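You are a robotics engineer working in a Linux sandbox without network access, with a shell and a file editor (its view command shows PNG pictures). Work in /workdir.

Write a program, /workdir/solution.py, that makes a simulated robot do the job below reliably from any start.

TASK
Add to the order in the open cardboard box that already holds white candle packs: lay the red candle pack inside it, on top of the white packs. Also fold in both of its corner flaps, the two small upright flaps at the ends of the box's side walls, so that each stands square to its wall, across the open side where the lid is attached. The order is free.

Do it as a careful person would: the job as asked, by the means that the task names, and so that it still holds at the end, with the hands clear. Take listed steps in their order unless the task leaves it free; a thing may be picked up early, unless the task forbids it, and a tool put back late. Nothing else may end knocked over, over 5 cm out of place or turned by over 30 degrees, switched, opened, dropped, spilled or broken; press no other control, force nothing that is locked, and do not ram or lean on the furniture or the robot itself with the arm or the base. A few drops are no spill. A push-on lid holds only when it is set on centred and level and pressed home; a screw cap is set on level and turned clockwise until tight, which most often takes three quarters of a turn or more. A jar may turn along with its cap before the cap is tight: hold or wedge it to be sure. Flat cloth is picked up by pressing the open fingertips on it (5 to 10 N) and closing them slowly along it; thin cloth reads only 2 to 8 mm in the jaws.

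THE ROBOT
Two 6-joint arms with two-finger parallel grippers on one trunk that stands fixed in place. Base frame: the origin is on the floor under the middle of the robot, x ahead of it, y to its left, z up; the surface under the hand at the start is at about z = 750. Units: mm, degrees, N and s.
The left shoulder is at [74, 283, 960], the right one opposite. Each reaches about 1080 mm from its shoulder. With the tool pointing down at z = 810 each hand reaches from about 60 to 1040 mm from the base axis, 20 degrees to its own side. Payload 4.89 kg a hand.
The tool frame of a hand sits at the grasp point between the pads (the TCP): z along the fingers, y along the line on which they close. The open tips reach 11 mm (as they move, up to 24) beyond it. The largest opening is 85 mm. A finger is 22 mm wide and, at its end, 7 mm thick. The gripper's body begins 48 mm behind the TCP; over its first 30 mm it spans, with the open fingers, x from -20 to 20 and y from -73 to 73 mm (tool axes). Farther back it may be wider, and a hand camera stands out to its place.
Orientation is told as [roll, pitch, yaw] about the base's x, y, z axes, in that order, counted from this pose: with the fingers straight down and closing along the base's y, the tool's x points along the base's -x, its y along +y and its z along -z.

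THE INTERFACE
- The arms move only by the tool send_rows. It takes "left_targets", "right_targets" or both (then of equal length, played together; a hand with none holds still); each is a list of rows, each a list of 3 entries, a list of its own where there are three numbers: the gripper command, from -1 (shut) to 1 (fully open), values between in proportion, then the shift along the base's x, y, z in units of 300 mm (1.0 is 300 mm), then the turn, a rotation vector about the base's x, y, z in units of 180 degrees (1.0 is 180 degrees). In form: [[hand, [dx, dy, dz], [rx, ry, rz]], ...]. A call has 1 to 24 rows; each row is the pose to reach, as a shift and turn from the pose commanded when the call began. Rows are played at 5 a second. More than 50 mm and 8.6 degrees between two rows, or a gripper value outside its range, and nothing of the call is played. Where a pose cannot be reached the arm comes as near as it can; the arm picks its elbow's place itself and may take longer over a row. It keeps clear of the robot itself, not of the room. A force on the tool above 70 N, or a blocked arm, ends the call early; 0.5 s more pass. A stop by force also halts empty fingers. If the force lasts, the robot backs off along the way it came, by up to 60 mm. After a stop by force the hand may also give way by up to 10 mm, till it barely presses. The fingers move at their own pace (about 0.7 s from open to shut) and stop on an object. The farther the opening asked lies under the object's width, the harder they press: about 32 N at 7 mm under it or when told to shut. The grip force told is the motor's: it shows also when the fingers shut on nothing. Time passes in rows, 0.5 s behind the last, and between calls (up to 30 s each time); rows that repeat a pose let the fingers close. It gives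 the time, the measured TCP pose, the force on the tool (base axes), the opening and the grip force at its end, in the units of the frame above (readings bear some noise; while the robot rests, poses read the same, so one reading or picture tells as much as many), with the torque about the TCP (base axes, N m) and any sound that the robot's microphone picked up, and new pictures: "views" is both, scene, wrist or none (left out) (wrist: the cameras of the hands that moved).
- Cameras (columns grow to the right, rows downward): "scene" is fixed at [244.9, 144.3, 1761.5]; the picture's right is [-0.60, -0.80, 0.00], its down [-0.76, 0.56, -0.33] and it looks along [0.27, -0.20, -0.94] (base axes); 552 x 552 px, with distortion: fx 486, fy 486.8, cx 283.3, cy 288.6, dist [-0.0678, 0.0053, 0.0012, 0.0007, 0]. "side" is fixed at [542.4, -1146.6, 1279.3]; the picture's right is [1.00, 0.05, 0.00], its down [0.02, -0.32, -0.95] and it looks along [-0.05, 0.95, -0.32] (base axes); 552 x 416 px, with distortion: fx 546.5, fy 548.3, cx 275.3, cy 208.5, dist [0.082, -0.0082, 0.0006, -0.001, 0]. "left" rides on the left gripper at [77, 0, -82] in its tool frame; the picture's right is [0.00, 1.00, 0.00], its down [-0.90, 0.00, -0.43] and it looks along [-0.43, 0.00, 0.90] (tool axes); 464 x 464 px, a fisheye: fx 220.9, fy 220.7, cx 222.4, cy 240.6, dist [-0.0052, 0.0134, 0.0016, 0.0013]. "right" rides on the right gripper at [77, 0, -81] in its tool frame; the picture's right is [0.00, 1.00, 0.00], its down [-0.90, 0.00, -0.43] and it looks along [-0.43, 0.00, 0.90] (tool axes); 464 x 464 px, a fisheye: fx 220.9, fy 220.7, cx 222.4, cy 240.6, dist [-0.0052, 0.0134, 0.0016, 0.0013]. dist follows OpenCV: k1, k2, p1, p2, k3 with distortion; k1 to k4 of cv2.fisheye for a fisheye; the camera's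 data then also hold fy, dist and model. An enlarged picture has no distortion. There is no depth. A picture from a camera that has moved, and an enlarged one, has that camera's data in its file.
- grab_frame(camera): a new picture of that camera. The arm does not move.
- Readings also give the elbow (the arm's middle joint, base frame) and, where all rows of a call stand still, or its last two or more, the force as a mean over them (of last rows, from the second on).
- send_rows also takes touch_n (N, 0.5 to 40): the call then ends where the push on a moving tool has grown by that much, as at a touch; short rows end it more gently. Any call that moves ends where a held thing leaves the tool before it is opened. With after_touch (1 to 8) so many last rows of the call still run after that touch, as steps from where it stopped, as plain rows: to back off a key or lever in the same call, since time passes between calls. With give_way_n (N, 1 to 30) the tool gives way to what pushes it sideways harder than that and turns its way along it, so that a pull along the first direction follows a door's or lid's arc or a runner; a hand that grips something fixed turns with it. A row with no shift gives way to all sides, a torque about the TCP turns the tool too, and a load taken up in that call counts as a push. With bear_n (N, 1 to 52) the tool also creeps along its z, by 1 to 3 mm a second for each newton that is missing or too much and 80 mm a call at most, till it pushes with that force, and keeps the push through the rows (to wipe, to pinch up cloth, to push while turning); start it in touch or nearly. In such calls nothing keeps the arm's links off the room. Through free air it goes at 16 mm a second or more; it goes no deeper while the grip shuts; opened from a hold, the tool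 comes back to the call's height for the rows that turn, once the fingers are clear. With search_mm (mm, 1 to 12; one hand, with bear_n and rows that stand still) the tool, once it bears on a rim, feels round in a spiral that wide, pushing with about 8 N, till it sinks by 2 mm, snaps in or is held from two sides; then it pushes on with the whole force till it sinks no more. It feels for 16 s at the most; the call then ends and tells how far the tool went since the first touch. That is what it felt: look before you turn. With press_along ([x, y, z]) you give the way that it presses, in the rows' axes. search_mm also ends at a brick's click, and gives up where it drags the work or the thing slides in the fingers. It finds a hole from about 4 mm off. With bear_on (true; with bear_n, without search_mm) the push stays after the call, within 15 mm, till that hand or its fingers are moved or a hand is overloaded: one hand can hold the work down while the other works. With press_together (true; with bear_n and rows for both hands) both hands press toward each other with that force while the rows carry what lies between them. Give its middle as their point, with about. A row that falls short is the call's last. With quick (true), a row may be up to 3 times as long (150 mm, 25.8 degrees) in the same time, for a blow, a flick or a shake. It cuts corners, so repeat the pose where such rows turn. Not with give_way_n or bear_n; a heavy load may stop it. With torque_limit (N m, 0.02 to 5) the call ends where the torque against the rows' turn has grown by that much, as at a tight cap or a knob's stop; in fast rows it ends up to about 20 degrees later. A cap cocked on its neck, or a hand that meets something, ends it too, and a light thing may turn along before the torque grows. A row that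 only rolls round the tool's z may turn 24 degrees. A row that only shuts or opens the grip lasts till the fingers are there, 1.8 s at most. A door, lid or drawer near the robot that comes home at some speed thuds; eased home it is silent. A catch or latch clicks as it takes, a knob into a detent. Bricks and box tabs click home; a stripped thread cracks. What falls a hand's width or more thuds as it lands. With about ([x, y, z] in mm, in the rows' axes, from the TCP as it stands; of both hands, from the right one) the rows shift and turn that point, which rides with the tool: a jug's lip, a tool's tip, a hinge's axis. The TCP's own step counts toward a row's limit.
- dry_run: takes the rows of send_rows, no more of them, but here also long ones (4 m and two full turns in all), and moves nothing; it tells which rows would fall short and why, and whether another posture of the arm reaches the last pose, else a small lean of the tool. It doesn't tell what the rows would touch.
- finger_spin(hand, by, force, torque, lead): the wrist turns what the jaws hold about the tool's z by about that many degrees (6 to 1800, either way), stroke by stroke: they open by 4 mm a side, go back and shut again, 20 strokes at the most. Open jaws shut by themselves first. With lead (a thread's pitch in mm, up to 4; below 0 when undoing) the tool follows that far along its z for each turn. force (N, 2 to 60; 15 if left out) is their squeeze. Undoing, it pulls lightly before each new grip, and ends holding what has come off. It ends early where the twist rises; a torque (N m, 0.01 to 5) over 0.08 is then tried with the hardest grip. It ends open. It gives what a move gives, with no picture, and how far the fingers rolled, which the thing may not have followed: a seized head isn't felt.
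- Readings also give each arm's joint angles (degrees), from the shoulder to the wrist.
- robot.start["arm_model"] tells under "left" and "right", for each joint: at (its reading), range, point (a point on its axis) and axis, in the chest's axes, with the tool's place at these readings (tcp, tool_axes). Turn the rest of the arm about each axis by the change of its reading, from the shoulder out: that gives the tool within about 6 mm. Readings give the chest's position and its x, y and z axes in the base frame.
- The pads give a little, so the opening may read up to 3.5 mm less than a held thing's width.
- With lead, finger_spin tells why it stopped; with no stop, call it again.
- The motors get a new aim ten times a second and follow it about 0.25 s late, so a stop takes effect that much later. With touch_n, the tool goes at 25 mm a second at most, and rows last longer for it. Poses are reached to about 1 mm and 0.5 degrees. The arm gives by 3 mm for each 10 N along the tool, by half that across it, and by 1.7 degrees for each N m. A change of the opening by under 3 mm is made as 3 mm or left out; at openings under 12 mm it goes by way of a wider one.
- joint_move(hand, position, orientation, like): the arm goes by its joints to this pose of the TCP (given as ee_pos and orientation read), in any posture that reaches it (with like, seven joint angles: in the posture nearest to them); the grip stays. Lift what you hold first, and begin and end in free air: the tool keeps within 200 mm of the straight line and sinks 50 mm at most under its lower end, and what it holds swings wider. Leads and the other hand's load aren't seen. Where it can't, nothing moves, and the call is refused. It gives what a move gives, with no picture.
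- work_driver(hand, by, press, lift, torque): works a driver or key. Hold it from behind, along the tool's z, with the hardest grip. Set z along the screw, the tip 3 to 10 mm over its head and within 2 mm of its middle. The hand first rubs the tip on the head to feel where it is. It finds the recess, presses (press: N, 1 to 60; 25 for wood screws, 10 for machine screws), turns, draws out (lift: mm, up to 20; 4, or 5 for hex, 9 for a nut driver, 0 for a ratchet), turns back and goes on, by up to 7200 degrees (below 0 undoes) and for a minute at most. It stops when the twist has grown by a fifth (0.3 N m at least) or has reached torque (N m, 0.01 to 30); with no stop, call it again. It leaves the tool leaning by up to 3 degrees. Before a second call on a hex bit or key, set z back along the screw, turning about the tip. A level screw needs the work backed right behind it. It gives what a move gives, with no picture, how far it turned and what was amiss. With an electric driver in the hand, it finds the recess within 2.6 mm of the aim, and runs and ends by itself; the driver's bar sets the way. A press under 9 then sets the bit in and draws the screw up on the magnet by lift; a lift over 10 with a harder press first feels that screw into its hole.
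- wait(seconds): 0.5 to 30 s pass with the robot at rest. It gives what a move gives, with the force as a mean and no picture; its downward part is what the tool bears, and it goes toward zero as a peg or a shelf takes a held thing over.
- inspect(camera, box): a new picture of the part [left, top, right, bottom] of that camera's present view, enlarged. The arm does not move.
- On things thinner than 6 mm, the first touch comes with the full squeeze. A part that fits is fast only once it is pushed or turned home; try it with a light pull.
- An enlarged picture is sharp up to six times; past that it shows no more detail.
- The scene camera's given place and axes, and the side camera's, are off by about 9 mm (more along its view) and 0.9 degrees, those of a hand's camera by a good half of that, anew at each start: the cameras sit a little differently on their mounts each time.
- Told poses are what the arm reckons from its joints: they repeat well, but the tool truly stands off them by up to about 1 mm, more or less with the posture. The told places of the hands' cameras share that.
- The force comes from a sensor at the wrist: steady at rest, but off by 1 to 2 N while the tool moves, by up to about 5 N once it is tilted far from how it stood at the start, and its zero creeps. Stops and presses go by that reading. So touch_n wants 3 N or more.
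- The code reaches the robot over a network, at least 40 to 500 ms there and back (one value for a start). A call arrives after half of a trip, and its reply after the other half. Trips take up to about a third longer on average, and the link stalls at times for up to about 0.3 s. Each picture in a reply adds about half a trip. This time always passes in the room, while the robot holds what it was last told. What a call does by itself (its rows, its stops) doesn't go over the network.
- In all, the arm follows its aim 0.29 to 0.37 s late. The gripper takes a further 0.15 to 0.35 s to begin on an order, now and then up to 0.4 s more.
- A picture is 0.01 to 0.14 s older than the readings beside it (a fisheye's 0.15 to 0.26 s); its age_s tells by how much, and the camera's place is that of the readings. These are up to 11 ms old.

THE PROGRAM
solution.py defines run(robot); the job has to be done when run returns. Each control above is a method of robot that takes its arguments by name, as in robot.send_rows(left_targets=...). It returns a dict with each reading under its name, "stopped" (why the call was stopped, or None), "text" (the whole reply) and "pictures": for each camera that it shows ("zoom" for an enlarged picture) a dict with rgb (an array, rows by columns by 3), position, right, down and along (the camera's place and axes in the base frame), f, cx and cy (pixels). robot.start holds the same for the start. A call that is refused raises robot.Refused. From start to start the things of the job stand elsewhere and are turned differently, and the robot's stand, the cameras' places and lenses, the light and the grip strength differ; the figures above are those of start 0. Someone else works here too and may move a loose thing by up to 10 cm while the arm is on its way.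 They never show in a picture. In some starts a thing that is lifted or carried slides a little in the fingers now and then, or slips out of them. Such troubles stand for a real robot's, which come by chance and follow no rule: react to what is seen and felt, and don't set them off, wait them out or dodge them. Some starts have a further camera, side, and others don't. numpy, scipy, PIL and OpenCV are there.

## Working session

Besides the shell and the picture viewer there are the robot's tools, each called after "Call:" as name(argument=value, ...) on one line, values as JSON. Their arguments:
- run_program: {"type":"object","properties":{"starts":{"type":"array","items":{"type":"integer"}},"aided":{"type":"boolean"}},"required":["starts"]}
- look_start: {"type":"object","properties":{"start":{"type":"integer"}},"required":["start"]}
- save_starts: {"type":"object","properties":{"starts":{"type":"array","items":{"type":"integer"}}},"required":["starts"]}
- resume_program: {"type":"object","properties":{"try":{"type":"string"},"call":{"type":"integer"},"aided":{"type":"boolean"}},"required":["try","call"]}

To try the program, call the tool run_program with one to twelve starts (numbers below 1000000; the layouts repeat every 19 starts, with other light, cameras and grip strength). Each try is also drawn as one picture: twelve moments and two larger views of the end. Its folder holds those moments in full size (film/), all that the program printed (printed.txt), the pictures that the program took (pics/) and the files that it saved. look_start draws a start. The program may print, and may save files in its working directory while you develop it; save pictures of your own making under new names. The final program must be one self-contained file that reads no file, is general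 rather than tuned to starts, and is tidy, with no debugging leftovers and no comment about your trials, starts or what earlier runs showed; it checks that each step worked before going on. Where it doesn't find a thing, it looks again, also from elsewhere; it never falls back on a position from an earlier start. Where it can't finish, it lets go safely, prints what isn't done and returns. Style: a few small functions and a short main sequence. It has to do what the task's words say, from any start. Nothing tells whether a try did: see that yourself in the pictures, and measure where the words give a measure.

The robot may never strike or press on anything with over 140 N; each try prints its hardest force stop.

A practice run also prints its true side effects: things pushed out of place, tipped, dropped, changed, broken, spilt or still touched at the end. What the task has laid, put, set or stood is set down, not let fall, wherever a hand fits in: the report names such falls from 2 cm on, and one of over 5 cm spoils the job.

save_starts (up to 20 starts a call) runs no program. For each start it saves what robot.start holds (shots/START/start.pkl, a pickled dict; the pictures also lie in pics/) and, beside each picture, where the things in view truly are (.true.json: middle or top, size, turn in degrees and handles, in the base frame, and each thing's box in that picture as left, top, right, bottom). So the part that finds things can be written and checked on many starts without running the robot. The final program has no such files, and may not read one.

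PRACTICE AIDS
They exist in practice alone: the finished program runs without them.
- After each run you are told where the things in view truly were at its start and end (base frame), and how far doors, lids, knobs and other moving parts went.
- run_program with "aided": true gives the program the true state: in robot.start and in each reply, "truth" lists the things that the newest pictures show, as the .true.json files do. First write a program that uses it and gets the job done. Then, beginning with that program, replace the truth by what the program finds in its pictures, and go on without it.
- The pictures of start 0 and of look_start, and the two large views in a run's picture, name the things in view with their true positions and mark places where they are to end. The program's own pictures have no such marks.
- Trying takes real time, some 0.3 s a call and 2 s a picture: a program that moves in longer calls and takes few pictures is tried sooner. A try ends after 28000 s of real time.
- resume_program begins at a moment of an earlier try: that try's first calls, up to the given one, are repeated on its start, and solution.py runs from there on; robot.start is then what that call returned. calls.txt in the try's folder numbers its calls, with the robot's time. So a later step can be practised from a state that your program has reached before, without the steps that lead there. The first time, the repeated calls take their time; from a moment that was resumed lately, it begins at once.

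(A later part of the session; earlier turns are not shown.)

View /workdir/dev/m0.png

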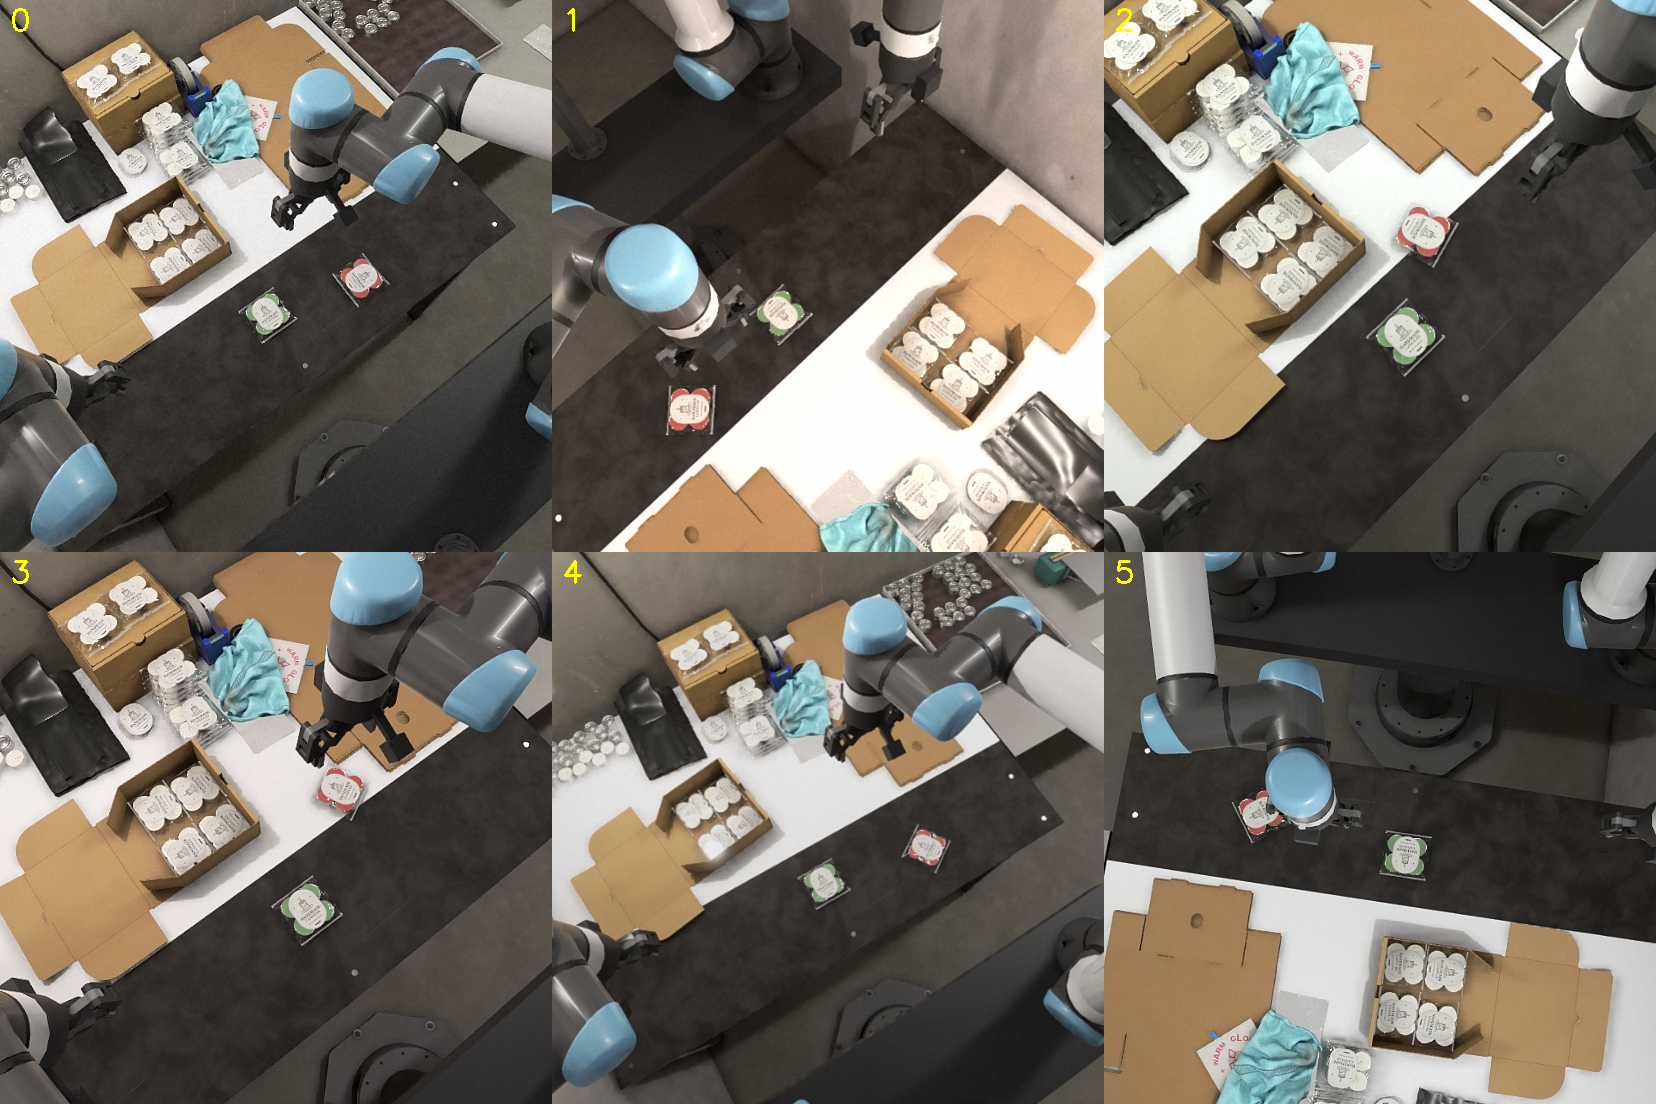

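View /workdir/dev/m6.png

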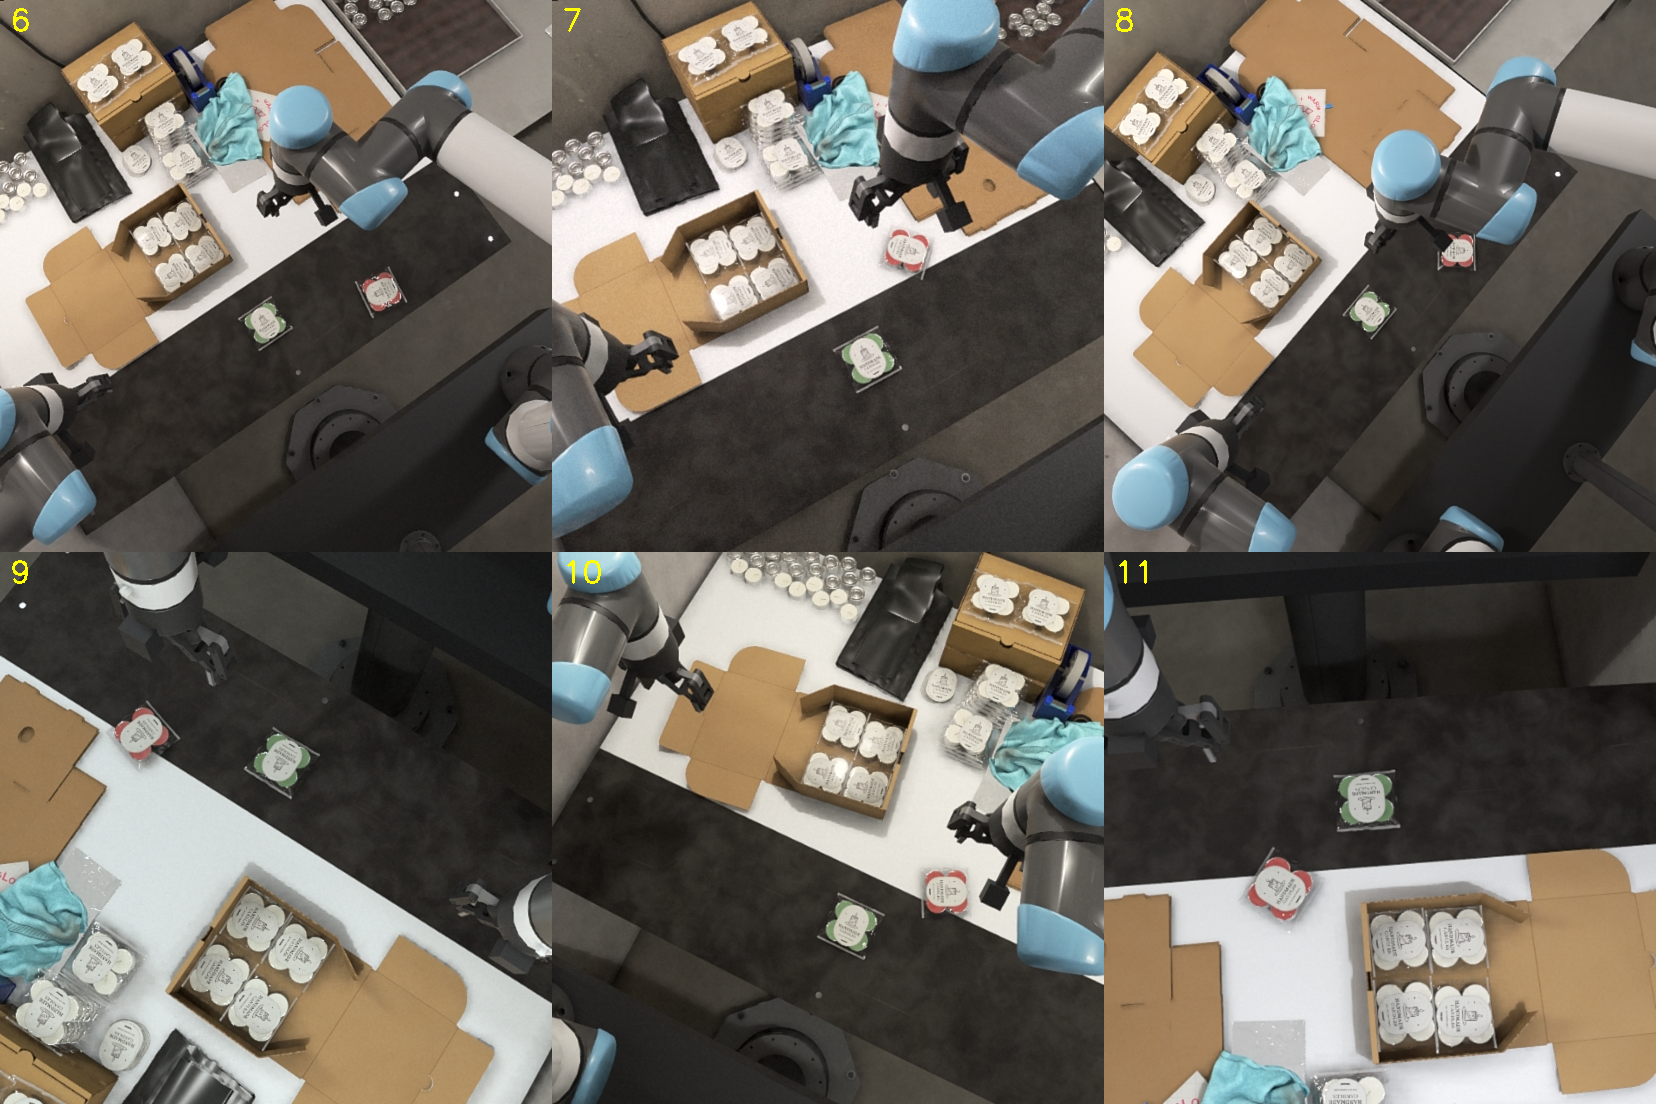

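View /workdir/dev/m12.png

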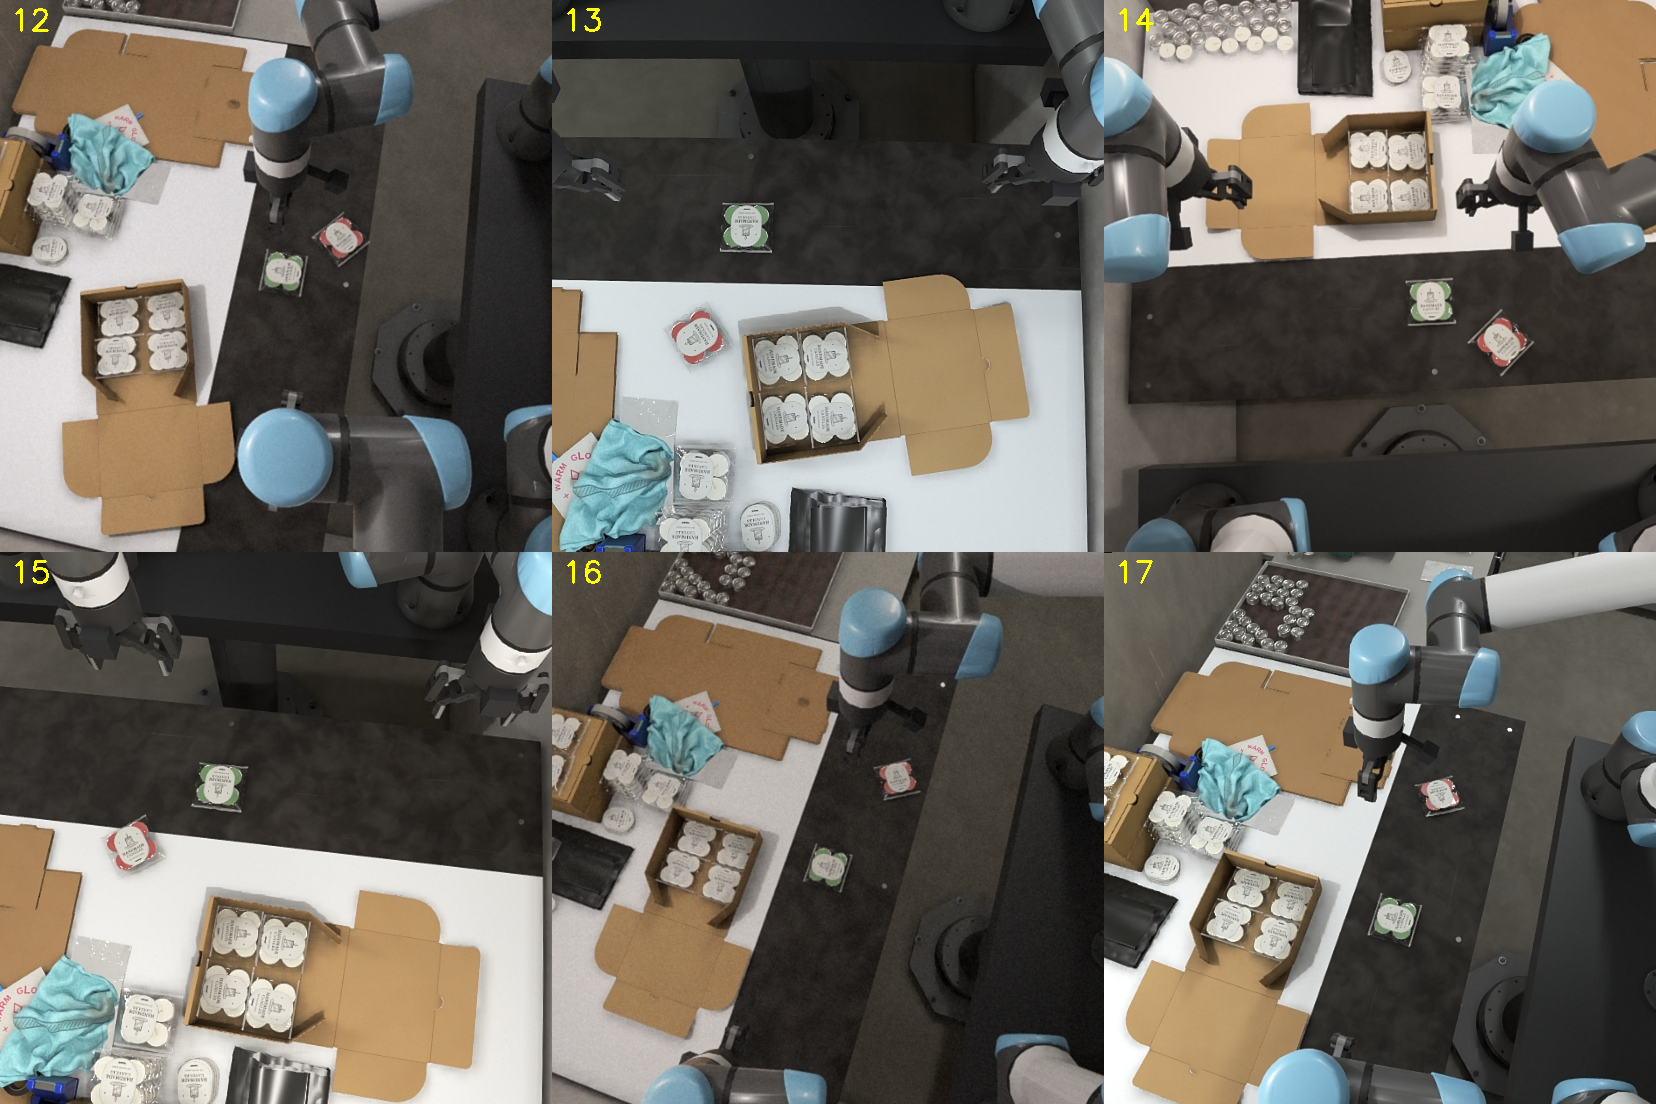

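```bash
cd /workdir; cat > dev/lib0.py <<'E'
import numpy as np, cv2, pickle, json
from scipy.spatial.transform import Rotation as Rot
R0 = np.diag([-1.0, 1.0, -1.0])
def rpy(r, p, y): return Rot.from_euler('xyz', [r, p, y], degrees=True).as_matrix() @ R0
class Bot:
    def __init__(s, robot):
        s.r = robot; s.last = robot.start; s.grip = {'left': 1.0, 'right': 1.0}
        for h in s.grip: s.grip[h] = float(np.clip(s.last[h+'_finger_gap']/42.5-1,-1,1))
        s.truth = {}; s.note(robot.start); s.n=0
    def note(s, rep):
        if 'left_ee_pos' in rep: s.last = rep
        tr = rep.get('truth')
        if tr:
            if isinstance(tr, dict): tr = tr.get('things', tr)
            s.newest = tr
        return rep
    def pose(s, h): return np.array(s.last[h+'_ee_pos']), rpy(*s.last[h+'_orientation'])
    def go(s, h, p=None, R=None, grip=None, step=45, hold=0, **kw):
        p0, Ra = s.pose(h)
        p = p0 if p is None else np.array(p, float); R = Ra if R is None else R
        if grip is not None: s.grip[h] = grip
        rv = Rot.from_matrix(R @ Ra.T).as_rotvec(degrees=True); d = p - p0
        n = max(1, int(np.ceil(max(np.linalg.norm(d)/step, np.linalg.norm(rv)/8.0))))
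        done = 0
        while done < n:
            k = min(24-hold, n-done)
            rows = [[s.grip[h], (d*(i+1)/n/300).tolist(), (rv*(i+1)/n/180).tolist()] for i in range(k)]
            done += k
            if done == n: rows += [rows[-1]]*hold
            rep = s.note(s.r.send_rows(**{h+'_targets': rows}, **kw))
            if rep['stopped']: print('STOP', rep['stopped']); break
        return rep
    def save(s, name, pic):
        pickle.dump({'pic':pic,'read':{k:v for k,v in s.last.items() if k not in('pictures','arm_model')}}, open(name+'.pkl','wb'))
    def snap(s, cam, name):
        rep = s.note(s.r.grab_frame(camera=cam)); pic = rep['pictures'][cam]; s.save(name,pic); return pic
    def zoom(s, cam, box, name):
        rep = s.note(s.r.inspect(camera=cam, box=box)); pic = rep['pictures']['zoom']; s.save(name,pic); return pic
    def thing(s,name): 
        return [t for t in s.newest if t['name']==name]
E
cat dev/lib0.py > solution.py; cat >> solution.py <<'E'
def run(robot):
    b = Bot(robot)
    print(type(robot.start['truth']), str(robot.start['truth'])[:600])
    b.go('right',[444,-214,900],rpy(0,0,0))
    print(b.last['text'])
    rep=robot.grab_frame(camera='right'); print(rep.keys(), rep['text'])
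    rep=robot.inspect(camera='right',box=[142,120,302,280]); print(rep.keys(), rep['text'], {k:(v if k!='rgb' else v.shape) for k,v in rep['pictures']['zoom'].items()})
    b.go('right',[444,-214,810],rpy(0,0,0))
    b.snap('right','r1'); b.zoom('right',[102,100,342,340],'r1z')
    b.go('right',[444,-214,950],rpy(0,0,0))
    b.go('left',[790,100,980],rpy(0,0,0))
    b.snap('left','l1'); b.zoom('left',[92,50,352,310],'l1z')
    b.go('left',[769,100,950],rpy(0,0,-90))
    b.snap('left','l2'); b.zoom('left',[92,50,352,310],'l2z')
    print(b.last['text'])
    b.snap('side','s1')
E
```

```text
(no output)
```

Call:
run_program(starts=[0], aided=true)

```text
start 0: the program ran to its end; ended at 14 s after 14 calls; force stops 0; side effects: none; picture: runs/002_start0/film.png
truly, at the start (base frame, mm): candle pack middle [444.0, -214.0, 758.0], turned 179.0 degrees; inside of the open box top [769.0, 67.0, 752.0], turned 0.0 degrees; open box right corner flap middle [848.0, 172.0, 786.0], turned to 42.0 degrees (shut 90.0, open 0.0); open box left corner flap middle [684.0, 176.0, 786.0], turned to 30.0 degrees (shut 90.0, open 0.0); candle pack middle [500.0, 0.0, 758.0], turned -90.0 degrees; third blank left front corner flap middle [730.0, -256.0, 755.0], turned to 0.0 degrees (shut 90.0, open 0.0); top blank left front corner flap middle [734.0, -255.0, 757.0], turned to 0.0 degrees (shut 90.0, open 0.0); bottom blank left front corner flap middle [726.0, -256.0, 751.0], turned to 0.0 degrees (shut 90.0, open 0.0); second blank left front corner flap middle [730.0, -253.0, 753.0], turned to 0.0 degrees (shut 90.0, open 0.0); candle pack middle [713.0, 29.0, 760.0], turned 2.0 degrees; open cardboard box middle [769.0, 64.0, 785.0], turned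 0.0 degrees; open box left side flap middle [637.0, 296.0, 755.0], turned to 7.0 degrees (shut 90.0, open 0.0); top blank locking flap middle [657.0, -393.0, 757.0], turned to -0.0 degrees (shut 90.0, open 0.0); second blank locking flap middle [653.0, -391.0, 753.0], turned to -0.0 degrees (shut 90.0, open 0.0); third blank locking flap middle [655.0, -395.0, 755.0], turned to -0.0 degrees (shut 90.0, open 0.0); bottom blank locking flap middle [651.0, -395.0, 751.0], turned to -0.0 degrees (shut 90.0, open 0.0)
truly, at the end (base frame, mm): candle pack middle [444.0, -214.0, 758.0], turned 179.0 degrees; inside of the open box top [769.0, 67.0, 752.0], turned 0.0 degrees; open box right corner flap middle [848.0, 172.0, 786.0], turned to 42.0 degrees (shut 90.0, open 0.0); open box left corner flap middle [684.0, 176.0, 786.0], turned to 30.0 degrees (shut 90.0, open 0.0); open cardboard box middle [769.0, 64.0, 785.0], turned 0.0 degrees; candle pack middle [820.0, 107.0, 760.0], turned 0.0 degrees; candle pack middle [716.0, 110.0, 760.0], turned 0.0 degrees; candle pack middle [811.0, 29.0, 760.0], turned 0.0 degrees; candle pack middle [713.0, 29.0, 760.0], turned 2.0 degrees; open box back wall middle [769.0, 184.0, 751.0], turned to 0.0 degrees (shut 90.0, open 0.0); candle pack middle [924.0, -48.0, 791.0], turned -91.0 degrees; candle pack middle [925.0, -51.0, 775.0], turned -92.0 degrees; open box lid middle [769.0, 299.0, 751.0], turned to -0.0 degrees (shut 90.0, open 0.0); candle pack middle [926.0, -55.0, 758.0], turned -89.0 degrees; candle pack middle [500.0, 0.0, 758.0], turned -90.0 degrees; open box right side flap middle [900.0, 296.0, 758.0], turned to 13.0 degrees (shut 90.0, open 0.0)
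truly, parts that move: open box right corner flap turns from 90 (shut) to 0 (open) degrees: 42 at the start, 42 to 42 on the way, 42 at the end; open box left corner flap turns from 90 (shut) to 0 (open) degrees: 30 at the start, 30 to 30 on the way, 30 at the end; third blank left front corner flap turns from 90 (shut) to 0 (open) degrees: 0 at the start, 0 to 0 on the way, 0 at the end; top blank left front corner flap turns from 90 (shut) to 0 (open) degrees: 0 at the start, 0 to 0 on the way, 0 at the end; bottom blank left front corner flap turns from 90 (shut) to 0 (open) degrees: 0 at the start, 0 to 0 on the way, 0 at the end; second blank left front corner flap turns from 90 (shut) to 0 (open) degrees: 0 at the start, 0 to 0 on the way, 0 at the end; open box left side flap turns from 90 (shut) to 0 (open) degrees: 7 at the start, 7 to 7 on the way, 7 at the end; top blank locking flap turns from 90 (shut) to 0 (open) degrees: -0 at the start, -0 to -0 on the way, -0 at the end
': 0, 'foot_top_z': [750.0, 767.0]}, {'name': 'inside of the open box', 'top': [769.0, 67.0, 752.0], 'size': [195.0, 154.0], 'yaw': 0.0}, {'name': 'open box right corner flap', 'centre': [848.0, 172.0, 786.0], 'handles': [[825.0, 197.0, 801.0]], 'moves': 'turns', 'axis': [0.0, 0.0, 1.0], 'pivot': [872.0, 146.0, 751.0], 'now': 42.0, 'shut_open': [90.0, 0.0]}, {'name': 'open box left corner flap', 'centre': [684.0, 176.0, 786.0], 'handles': [[701.0, 206.0, 801.0]], 'moves': 'turns', 'axis': 
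time_s: 1.5
left_ee_pos: [456.3, 325.0, 1081.8]
left_orientation: [0.0, -0.1, -0.1]
left_wrist_force: [-0.4, 0.1, -0.1]
left_ft_torque: [-0.03, -0.06, 0.01]
left_finger_gap: 85.1
left_gripper_force: 0.1
left_joint angles: [-5.8, -14.2, 0.0, 111.3, 97.2, 90.0, -5.9]
left_elbow: [-43.1, 403.0, 1372.0]
right_ee_pos: [443.7, -214.4, 899.9]
right_orientation: [0.1, -0.2, -0.1]
right_wrist_force: [0.2, -0.4, 0.5]
right_ft_torque: [0.06, 0.04, 0.04]
right_finger_gap: 85.1
right_gripper_force: 0.0
right_joint angles: [10.2, 0.8, 0.0, 127.6, 128.5, 89.9, 10.3]
right_elbow: [64.1, -412.0, 1385.0]
right joints allow a turn about the tool's z of: [160.0, -180.0]
chest position: [-0.2, -0.2, 960.0]
chest axes: [[1.0, -0.0001, 0.0001], [0.0001, 1.0, 0.0001], [-0.0001, -0.0001, 1.0]]
dict_keys(['stopped', 'text', 'taken', 'truth', 'pictures']) taken
dict_keys(['stopped', 'text', '2.47 times; it has an f, cx and cy of its own', 'truth', 'pictures']) 2.47 times; it has an f, cx and cy of its own {'position': array([ 367.2, -215.5,  981.9]), 'right': array([0.0013, 1.    , 0.0019]), 'down': array([ 0.9029, -0.002 ,  0.43  ]), 'along': array([ 0.43  ,  0.0012, -0.9029]), 'f': 546.1, 'cx': 233.1, 'cy': 355.3, 'age_s': 0.237, 'rgb': (464, 464, 3)}
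time_s: 13.0
left_ee_pos: [768.9, 99.5, 950.5]
left_orientation: [0.0, 0.0, -89.8]
left_wrist_force: [-0.1, -0.1, -0.4]
left_ft_torque: [0.01, -0.01, 0.0]
left_finger_gap: 85.1
left_gripper_force: 0.1
left_joint angles: [14.4, 41.8, 0.0, 60.6, 102.4, 90.0, -75.4]
left_elbow: [333.0, 342.9, 1277.0]
right_ee_pos: [443.9, -213.8, 949.9]
right_orientation: [0.0, 0.0, -0.1]
right_wrist_force: [0.1, 0.2, -0.1]
right_ft_torque: [-0.02, 0.02, -0.01]
right_finger_gap: 85.1
right_gripper_force: 0.2
right_joint angles: [10.3, -3.7, 0.0, 123.0, 119.4, 90.0, 10.4]
right_elbow: [32.1, -418.2, 1384.0]
left joints allow a turn about the tool's z of: [100.0, -250.0]
chest position: [-0.1, -0.1, 960.0]
chest axes: [[1.0, 0.0, 0.0], [0.0, 1.0, 0.0], [0.0, 0.0, 1.0]]
```

```bash
cd /workdir; ls runs/002_start0 runs/002_start0/pics; cat runs/002_start0/calls.txt; cat > dev/show.py <<'E'
import sys, pickle, cv2, numpy as np
def load(f):
    if f.endswith('.pkl'): return pickle.load(open(f,'rb'))['pic']['rgb'][:,:,::-1]
    return cv2.imread(f)
out=sys.argv[1]; ncol=int(sys.argv[2]); size=int(sys.argv[3])
ims=[]
for f in sys.argv[4:]:
    im=load(f); k=size/max(im.shape[:2]); im=cv2.resize(im,None,fx=k,fy=k,interpolation=cv2.INTER_CUBIC if k>1 else cv2.INTER_AREA)
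    c=np.zeros((size,size,3),np.uint8); c[:im.shape[0],:im.shape[1]]=im[:size,:size]
    cv2.putText(c,'/'.join(f.split('/')[-2:])[-28:],(4,14),0,0.45,(0,255,255),1); ims.append(c)
while len(ims)%ncol: ims.append(ims[0]*0)
cv2.imwrite(out,np.vstack([np.hstack(ims[i:i+ncol]) for i in range(0,len(ims),ncol)]))
E
d=runs/002_start0; python3 dev/show.py dev/v.png 3 600 $d/r1.pkl $d/r1z.pkl $d/l1.pkl $d/l1z.pkl $d/l2.pkl $d/l2z.pkl
```

```text
runs/002_start0:
calls.txt
film
film.png
l1.pkl
l1z.pkl
l2.pkl
l2z.pkl
pics
printed.txt
r1.pkl
r1z.pkl
s1.pkl
solution.py

runs/002_start0/pics:
000_left.json
000_left.png
000_right.json
000_right.png
000_scene.json
000_scene.png
000_side.json
000_side.png
002_right.json
002_right.png
003_zoom.json
003_zoom.png
005_right.json
005_right.png
006_zoom.json
006_zoom.png
010_left.json
010_left.png
011_zoom.json
011_zoom.png
013_left.json
013_left.png
014_zoom.json
014_zoom.png
015_side.json
015_side.png
1 1.5 s send_rows
2 1.6 s grab_frame
3 1.8 s inspect
4 3.1 s send_rows
5 3.2 s grab_frame
6 3.4 s inspect
7 5.0 s send_rows
8 8.6 s send_rows
9 8.7 s grab_frame
10 8.9 s inspect
11 13.0 s send_rows
12 13.1 s grab_frame
13 13.3 s inspect
14 13.4 s grab_frame
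```

View /workdir/dev/v.png

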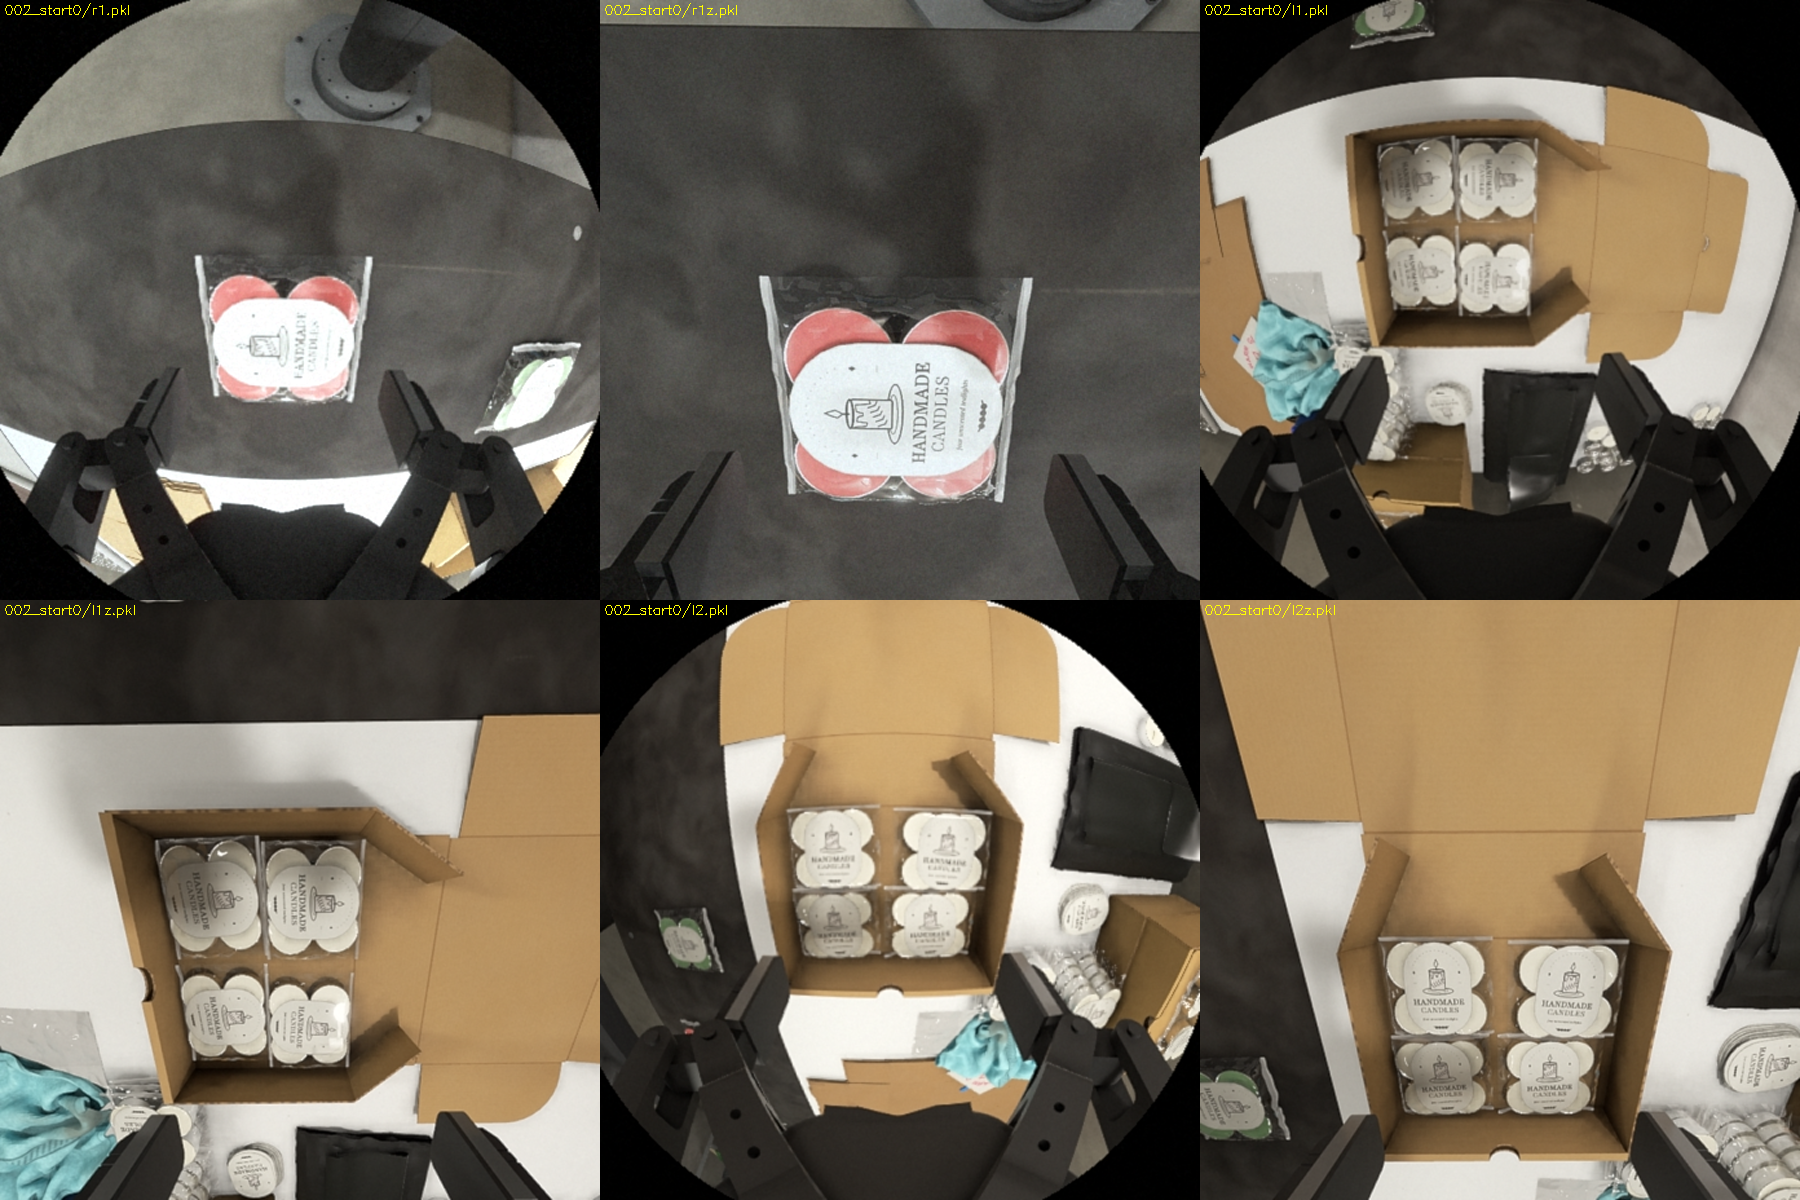

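```bash
cd /workdir; cat >> dev/lib0.py <<'E'
    def path(s, h, poses, hold=0, **kw):
        p0, Ra = s.pose(h)
        rows = [[s.grip[h], ((np.array(p)-p0)/300).tolist(), (Rot.from_matrix(R @ Ra.T).as_rotvec(degrees=True)/180).tolist()] for p,R in poses]
        rows += [rows[-1]]*hold
        rep = s.note(s.r.send_rows(**{h+'_targets': rows}, **kw))
        if rep['stopped']: print('STOP', rep['stopped'])
        return rep
    def state(s, cam='side'):
        s.note(s.r.grab_frame(camera=cam))
        out=[]
        for t in s.newest:
            if 'open box' in t['name'] and 'corner' in t['name']: out.append((t['name'][9:14], t['now'], t['pivot'][:2]))
            if t['name']=='candle pack' and 640<t['centre'][0]<900 and t['centre'][1]>0: out.append((t['centre'],t['yaw']))
        return out
E
cat dev/lib0.py > solution.py; cat >> solution.py <<'E'
def pusher(pivot, sgn, ang, r=55, off=12, z=820):
    a=np.radians(ang); d=np.array([sgn*np.sin(a),np.cos(a),0]); n=np.array([-sgn*np.cos(a),np.sin(a),0])
    p=np.array([pivot[0],pivot[1],z])+r*d+off*n
    return p, rpy(0,0,np.degrees(np.arctan2(-n[1],-n[0])))
def run(robot):
    b = Bot(robot)
    b.go('right',[450,-250,1000])
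    pv=(666.5,146)
    p,R=pusher(pv,1,15)
    b.go('left',p+[0,0,60],R,grip=-1,hold=2)
    b.zoom('side',[300,120,460,280],'closed')
    b.go('left',p,R,step=20)
    b.zoom('side',[300,120,460,280],'down')
    print(b.state('left'))
    cur=15
    for tgt in (50,70,90,94,98,102,106,112):
        n=int(np.ceil((tgt-cur)/4))
        rep=b.path('left',[pusher(pv,1,a) for a in np.linspace(cur,tgt,n+1)[1:]],hold=3)
        print('push',tgt,rep['left_wrist_force'],rep['left_ft_torque'],b.state('left'))
        b.zoom('left',[102,100,342,340],f'p{tgt}')
        cur=tgt-30
        rep=b.path('left',[pusher(pv,1,a) for a in np.linspace(tgt,cur,8)[1:]],hold=3)
        print('   back',rep['left_wrist_force'],b.state('left'))
        b.note(robot.wait(seconds=5))
        print('   5s later',b.state('left'))
        b.zoom('left',[102,100,342,340],f'b{tgt}')
    b.go('left',b.pose('left')[0]+[0,0,100])
    b.go('left',[769,100,950],rpy(0,0,-90),grip=1)
    b.zoom('left',[92,50,352,310],'l2z')
    b.note(robot.wait(seconds=30)); print(b.state('left'))
E
```

```text
(no output)
```

Call:
run_program(starts=[0], aided=true)

```text
start 0: the program ran to its end; ended at 141 s after 75 calls; force stops 0; side effects: none; picture: runs/003_start0/film.png
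truly, at the start (base frame, mm): candle pack middle [444.0, -214.0, 758.0], turned 179.0 degrees; inside of the open box top [769.0, 67.0, 752.0], turned 0.0 degrees; open box right corner flap middle [848.0, 172.0, 786.0], turned to 42.0 degrees (shut 90.0, open 0.0); open box left corner flap middle [684.0, 176.0, 786.0], turned to 30.0 degrees (shut 90.0, open 0.0); candle pack middle [500.0, 0.0, 758.0], turned -90.0 degrees; third blank left front corner flap middle [730.0, -256.0, 755.0], turned to 0.0 degrees (shut 90.0, open 0.0); top blank left front corner flap middle [734.0, -255.0, 757.0], turned to 0.0 degrees (shut 90.0, open 0.0); bottom blank left front corner flap middle [726.0, -256.0, 751.0], turned to 0.0 degrees (shut 90.0, open 0.0); second blank left front corner flap middle [730.0, -253.0, 753.0], turned to 0.0 degrees (shut 90.0, open 0.0); candle pack middle [713.0, 29.0, 760.0], turned 2.0 degrees; open cardboard box middle [769.0, 64.0, 785.0], turned 0.0 degrees; open box left side flap middle [637.0, 296.0, 755.0], turned to 7.0 degrees (shut 90.0, open 0.0); top blank locking flap middle [657.0, -393.0, 757.0], turned to -0.0 degrees (shut 90.0, open 0.0); second blank locking flap middle [653.0, -391.0, 753.0], turned to -0.0 degrees (shut 90.0, open 0.0); third blank locking flap middle [655.0, -395.0, 755.0], turned to -0.0 degrees (shut 90.0, open 0.0); bottom blank locking flap middle [651.0, -395.0, 751.0], turned to -0.0 degrees (shut 90.0, open 0.0)
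truly, at the end (base frame, mm): candle pack middle [444.0, -214.0, 758.0], turned 179.0 degrees; inside of the open box top [768.0, 53.0, 752.0], turned 3.0 degrees; open box right corner flap middle [842.0, 162.0, 786.0], turned to 42.0 degrees (shut 90.0, open 0.0); open box left corner flap middle [697.0, 125.0, 786.0], turned to 95.0 degrees (shut 90.0, open 0.0); candle pack middle [817.0, 96.0, 760.0], turned 3.0 degrees; open cardboard box middle [769.0, 50.0, 785.0], turned 3.0 degrees; candle pack middle [713.0, 85.0, 760.0], turned 2.0 degrees; open box back wall middle [762.0, 170.0, 751.0], turned to 0.0 degrees (shut 90.0, open 0.0); candle pack middle [812.0, 17.0, 760.0], turned 3.0 degrees; candle pack middle [714.0, 9.0, 760.0], turned 3.0 degrees; candle pack middle [924.0, -48.0, 791.0], turned -91.0 degrees; open box lid middle [757.0, 285.0, 751.0], turned to -0.0 degrees (shut 90.0, open 0.0); candle pack middle [925.0, -51.0, 775.0], turned -92.0 degrees; candle pack middle [926.0, -55.0, 758.0], turned -89.0 degrees; open box right side flap middle [888.0, 289.0, 758.0], turned to 12.8 degrees (shut 90.0, open 0.0); open box left side flap middle [625.0, 275.0, 755.0], turned to 6.8 degrees (shut 90.0, open 0.0)
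truly, parts that move: open box right corner flap turns from 90 (shut) to 0 (open) degrees: 42 at the start, 42 to 42 on the way, 42 at the end; open box left corner flap turns from 90 (shut) to 0 (open) degrees: 30 at the start, 30 to 95 on the way, 95 at the end; third blank left front corner flap turns from 90 (shut) to 0 (open) degrees: 0 at the start, 0 to 0 on the way, 0 at the end; top blank left front corner flap turns from 90 (shut) to 0 (open) degrees: 0 at the start, 0 to 0 on the way, 0 at the end; bottom blank left front corner flap turns from 90 (shut) to 0 (open) degrees: 0 at the start, 0 to 0 on the way, 0 at the end; second blank left front corner flap turns from 90 (shut) to 0 (open) degrees: 0 at the start, 0 to 0 on the way, 0 at the end; open box left side flap turns from 90 (shut) to 0 (open) degrees: 7 at the start, 6.8 to 7 on the way, 6.8 at the end; top blank locking flap turns from 90 (shut) to 0 (open) degrees: -0 at the start, -0 to -0 on the way, -0 at the end
.0], 0.0)]
   back [0.5, 0.4, -0.3] [('right', 42.0, [871.0, 144.0]), ('left ', 95.0, [666.0, 143.0]), ([716.0, 99.0, 760.0], -1.0), ([820.0, 105.0, 760.0], 0.0), ([713.0, 23.0, 760.0], 1.0), ([811.0, 27.0, 760.0], 0.0)]
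   5s later [('right', 42.0, [871.0, 144.0]), ('left ', 95.0, [666.0, 143.0]), ([716.0, 99.0, 760.0], -1.0), ([820.0, 105.0, 760.0], 0.0), ([713.0, 23.0, 760.0], 1.0), ([811.0, 27.0, 760.0], 0.0)]
push 102 [0.1, 1.3, -0.2] [-0.02, 0.05, 0.02] [('right', 42.0, [871.0, 142.0]), ('left ', 95.0, [666.0, 139.0]), ([715.0, 95.0, 760.0], 0.0), ([820.0, 103.0, 760.0], 1.0), ([713.0, 19.0, 760.0], 1.0), ([812.0, 24.0, 760.0], 1.0)]
   back [0.5, 0.5, -0.7] [('right', 42.0, [871.0, 142.0]), ('left ', 95.0, [666.0, 139.0]), ([715.0, 95.0, 760.0], 0.0), ([820.0, 103.0, 760.0], 1.0), ([713.0, 19.0, 760.0], 1.0), ([812.0, 24.0, 760.0], 1.0)]
   5s later [('right', 42.0, [871.0, 142.0]), ('left ', 95.0, [666.0, 139.0]), ([715.0, 95.0, 760.0], 0.0), ([820.0, 103.0, 760.0], 1.0), ([713.0, 19.0, 760.0], 1.0), ([812.0, 24.0, 760.0], 1.0)]
push 106 [-0.4, 1.2, -0.2] [-0.01, 0.05, 0.02] [('right', 42.0, [869.0, 140.0]), ('left ', 95.0, [664.0, 133.0]), ([714.0, 91.0, 760.0], 1.0), ([819.0, 100.0, 760.0], 2.0), ([714.0, 15.0, 760.0], 2.0), ([812.0, 21.0, 760.0], 2.0)]
   back [0.7, 0.8, -0.3] [('right', 42.0, [869.0, 140.0]), ('left ', 95.0, [664.0, 133.0]), ([714.0, 91.0, 760.0], 1.0), ([819.0, 100.0, 760.0], 2.0), ([714.0, 15.0, 760.0], 2.0), ([812.0, 21.0, 760.0], 2.0)]
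   5s later [('right', 42.0, [869.0, 140.0]), ('left ', 95.0, [664.0, 133.0]), ([714.0, 91.0, 760.0], 1.0), ([819.0, 100.0, 760.0], 2.0), ([714.0, 15.0, 760.0], 2.0), ([812.0, 21.0, 760.0], 2.0)]
push 112 [0.8, 0.8, -0.7] [-0.01, 0.12, 0.02] [('right', 42.0, [867.0, 137.0]), ('left ', 95.0, [662.0, 127.0]), ([713.0, 85.0, 760.0], 2.0), ([817.0, 96.0, 760.0], 3.0), ([714.0, 9.0, 760.0], 3.0), ([812.0, 17.0, 760.0], 3.0)]
   back [0.9, 0.0, -0.5] [('right', 42.0, [867.0, 137.0]), ('left ', 95.0, [662.0, 127.0]), ([713.0, 85.0, 760.0], 2.0), ([817.0, 96.0, 760.0], 3.0), ([714.0, 9.0, 760.0], 3.0), ([812.0, 17.0, 760.0], 3.0)]
   5s later [('right', 42.0, [867.0, 137.0]), ('left ', 95.0, [662.0, 127.0]), ([713.0, 85.0, 760.0], 2.0), ([817.0, 96.0, 760.0], 3.0), ([714.0, 9.0, 760.0], 3.0), ([812.0, 17.0, 760.0], 3.0)]
[('right', 42.0, [867.0, 137.0]), ('left ', 95.0, [662.0, 127.0]), ([817.0, 96.0, 760.0], 3.0), ([713.0, 85.0, 760.0], 2.0), ([812.0, 17.0, 760.0], 3.0), ([714.0, 9.0, 760.0], 3.0)]
```

```bash
cd /workdir; d=runs/003_start0; cut -c1-260 $d/printed.txt | head -18;  python3 dev/show.py dev/v.png 3 500 $d/closed.pkl $d/down.pkl $d/p50.pkl $d/p90.pkl $d/b90.pkl $d/l2z.pkl
```

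```text
[('right', 42.0, [872.0, 146.0]), ('left ', 30.0, [667.0, 146.0]), ([716.0, 110.0, 760.0], 0.0), ([820.0, 107.0, 760.0], 0.0), ([713.0, 29.0, 760.0], 2.0), ([811.0, 29.0, 760.0], 0.0)]
push 50 [0.4, 0.1, -0.8] [-0.04, 0.08, 0.0] [('right', 42.0, [872.0, 146.0]), ('left ', 49.0, [667.0, 146.0]), ([716.0, 110.0, 760.0], 0.0), ([820.0, 107.0, 760.0], 0.0), ([713.0, 29.0, 760.0], 2.0), ([811.0, 29.0, 760.0], 0.0)]
   back [0.3, -0.2, 0.2] [('right', 42.0, [872.0, 146.0]), ('left ', 49.0, [667.0, 146.0]), ([716.0, 110.0, 760.0], 0.0), ([820.0, 107.0, 760.0], 0.0), ([713.0, 29.0, 760.0], 2.0), ([811.0, 29.0, 760.0], 0.0)]
   5s later [('right', 42.0, [872.0, 146.0]), ('left ', 49.0, [667.0, 146.0]), ([716.0, 110.0, 760.0], 0.0), ([820.0, 107.0, 760.0], 0.0), ([713.0, 29.0, 760.0], 2.0), ([811.0, 29.0, 760.0], 0.0)]
push 70 [0.3, 0.3, -0.9] [-0.07, 0.06, 0.01] [('right', 42.0, [872.0, 146.0]), ('left ', 69.4, [667.0, 146.0]), ([716.0, 110.0, 760.0], 0.0), ([820.0, 107.0, 760.0], 0.0), ([713.0, 29.0, 760.0], 2.0), ([811.0, 29.0, 760.0], 0.0)]
   back [0.9, 0.3, -0.8] [('right', 42.0, [872.0, 146.0]), ('left ', 69.4, [667.0, 146.0]), ([716.0, 110.0, 760.0], 0.0), ([820.0, 107.0, 760.0], 0.0), ([713.0, 29.0, 760.0], 2.0), ([811.0, 29.0, 760.0], 0.0)]
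   5s later [('right', 42.0, [872.0, 146.0]), ('left ', 69.4, [667.0, 146.0]), ([716.0, 110.0, 760.0], 0.0), ([820.0, 107.0, 760.0], 0.0), ([713.0, 29.0, 760.0], 2.0), ([811.0, 29.0, 760.0], 0.0)]
push 90 [0.6, 0.4, -0.2] [-0.07, 0.11, 0.01] [('right', 42.0, [872.0, 146.0]), ('left ', 90.3, [667.0, 146.0]), ([716.0, 107.0, 760.0], 0.0), ([820.0, 107.0, 760.0], 0.0), ([713.0, 29.0, 760.0], 2.0), ([811.0, 29.0, 760.0], 0.0)]
   back [0.6, 0.0, -0.5] [('right', 42.0, [872.0, 146.0]), ('left ', 90.3, [667.0, 146.0]), ([716.0, 107.0, 760.0], 0.0), ([820.0, 107.0, 760.0], 0.0), ([713.0, 29.0, 760.0], 2.0), ([811.0, 29.0, 760.0], 0.0)]
   5s later [('right', 42.0, [872.0, 146.0]), ('left ', 90.3, [667.0, 146.0]), ([716.0, 107.0, 760.0], 0.0), ([820.0, 107.0, 760.0], 0.0), ([713.0, 29.0, 760.0], 2.0), ([811.0, 29.0, 760.0], 0.0)]
push 94 [0.7, 1.1, -0.4] [-0.16, 0.14, 0.01] [('right', 42.0, [872.0, 146.0]), ('left ', 93.9, [667.0, 146.0]), ([716.0, 103.0, 760.0], -1.0), ([820.0, 107.0, 760.0], 0.0), ([713.0, 27.0, 760.0], 1.0), ([811.0, 29.0, 760.0], 0.0)]
   back [0.3, 0.4, 0.1] [('right', 42.0, [872.0, 146.0]), ('left ', 93.9, [667.0, 146.0]), ([716.0, 103.0, 760.0], -1.0), ([820.0, 107.0, 760.0], 0.0), ([713.0, 27.0, 760.0], 1.0), ([811.0, 29.0, 760.0], 0.0)]
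   5s later [('right', 42.0, [872.0, 146.0]), ('left ', 93.9, [667.0, 146.0]), ([716.0, 103.0, 760.0], -1.0), ([820.0, 107.0, 760.0], 0.0), ([713.0, 27.0, 760.0], 1.0), ([811.0, 29.0, 760.0], 0.0)]
push 98 [0.1, 1.3, 0.1] [0.01, 0.03, 0.02] [('right', 42.0, [871.0, 144.0]), ('left ', 95.0, [666.0, 143.0]), ([716.0, 99.0, 760.0], -1.0), ([820.0, 105.0, 760.0], 0.0), ([713.0, 23.0, 760.0], 0.0), ([811.0, 27.0, 760.0], 0.0)]
   back [0.5, 0.4, -0.3] [('right', 42.0, [871.0, 144.0]), ('left ', 95.0, [666.0, 143.0]), ([716.0, 99.0, 760.0], -1.0), ([820.0, 105.0, 760.0], 0.0), ([713.0, 23.0, 760.0], 1.0), ([811.0, 27.0, 760.0], 0.0)]
   5s later [('right', 42.0, [871.0, 144.0]), ('left ', 95.0, [666.0, 143.0]), ([716.0, 99.0, 760.0], -1.0), ([820.0, 105.0, 760.0], 0.0), ([713.0, 23.0, 760.0], 1.0), ([811.0, 27.0, 760.0], 0.0)]
push 102 [0.1, 1.3, -0.2] [-0.02, 0.05, 0.02] [('right', 42.0, [871.0, 142.0]), ('left ', 95.0, [666.0, 139.0]), ([715.0, 95.0, 760.0], 0.0), ([820.0, 103.0, 760.0], 1.0), ([713.0, 19.0, 760.0], 1.0), ([812.0, 24.0, 760.0], 1.0)]
   back [0.5, 0.5, -0.7] [('right', 42.0, [871.0, 142.0]), ('left ', 95.0, [666.0, 139.0]), ([715.0, 95.0, 760.0], 0.0), ([820.0, 103.0, 760.0], 1.0), ([713.0, 19.0, 760.0], 1.0), ([812.0, 24.0, 760.0], 1.0)]
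```

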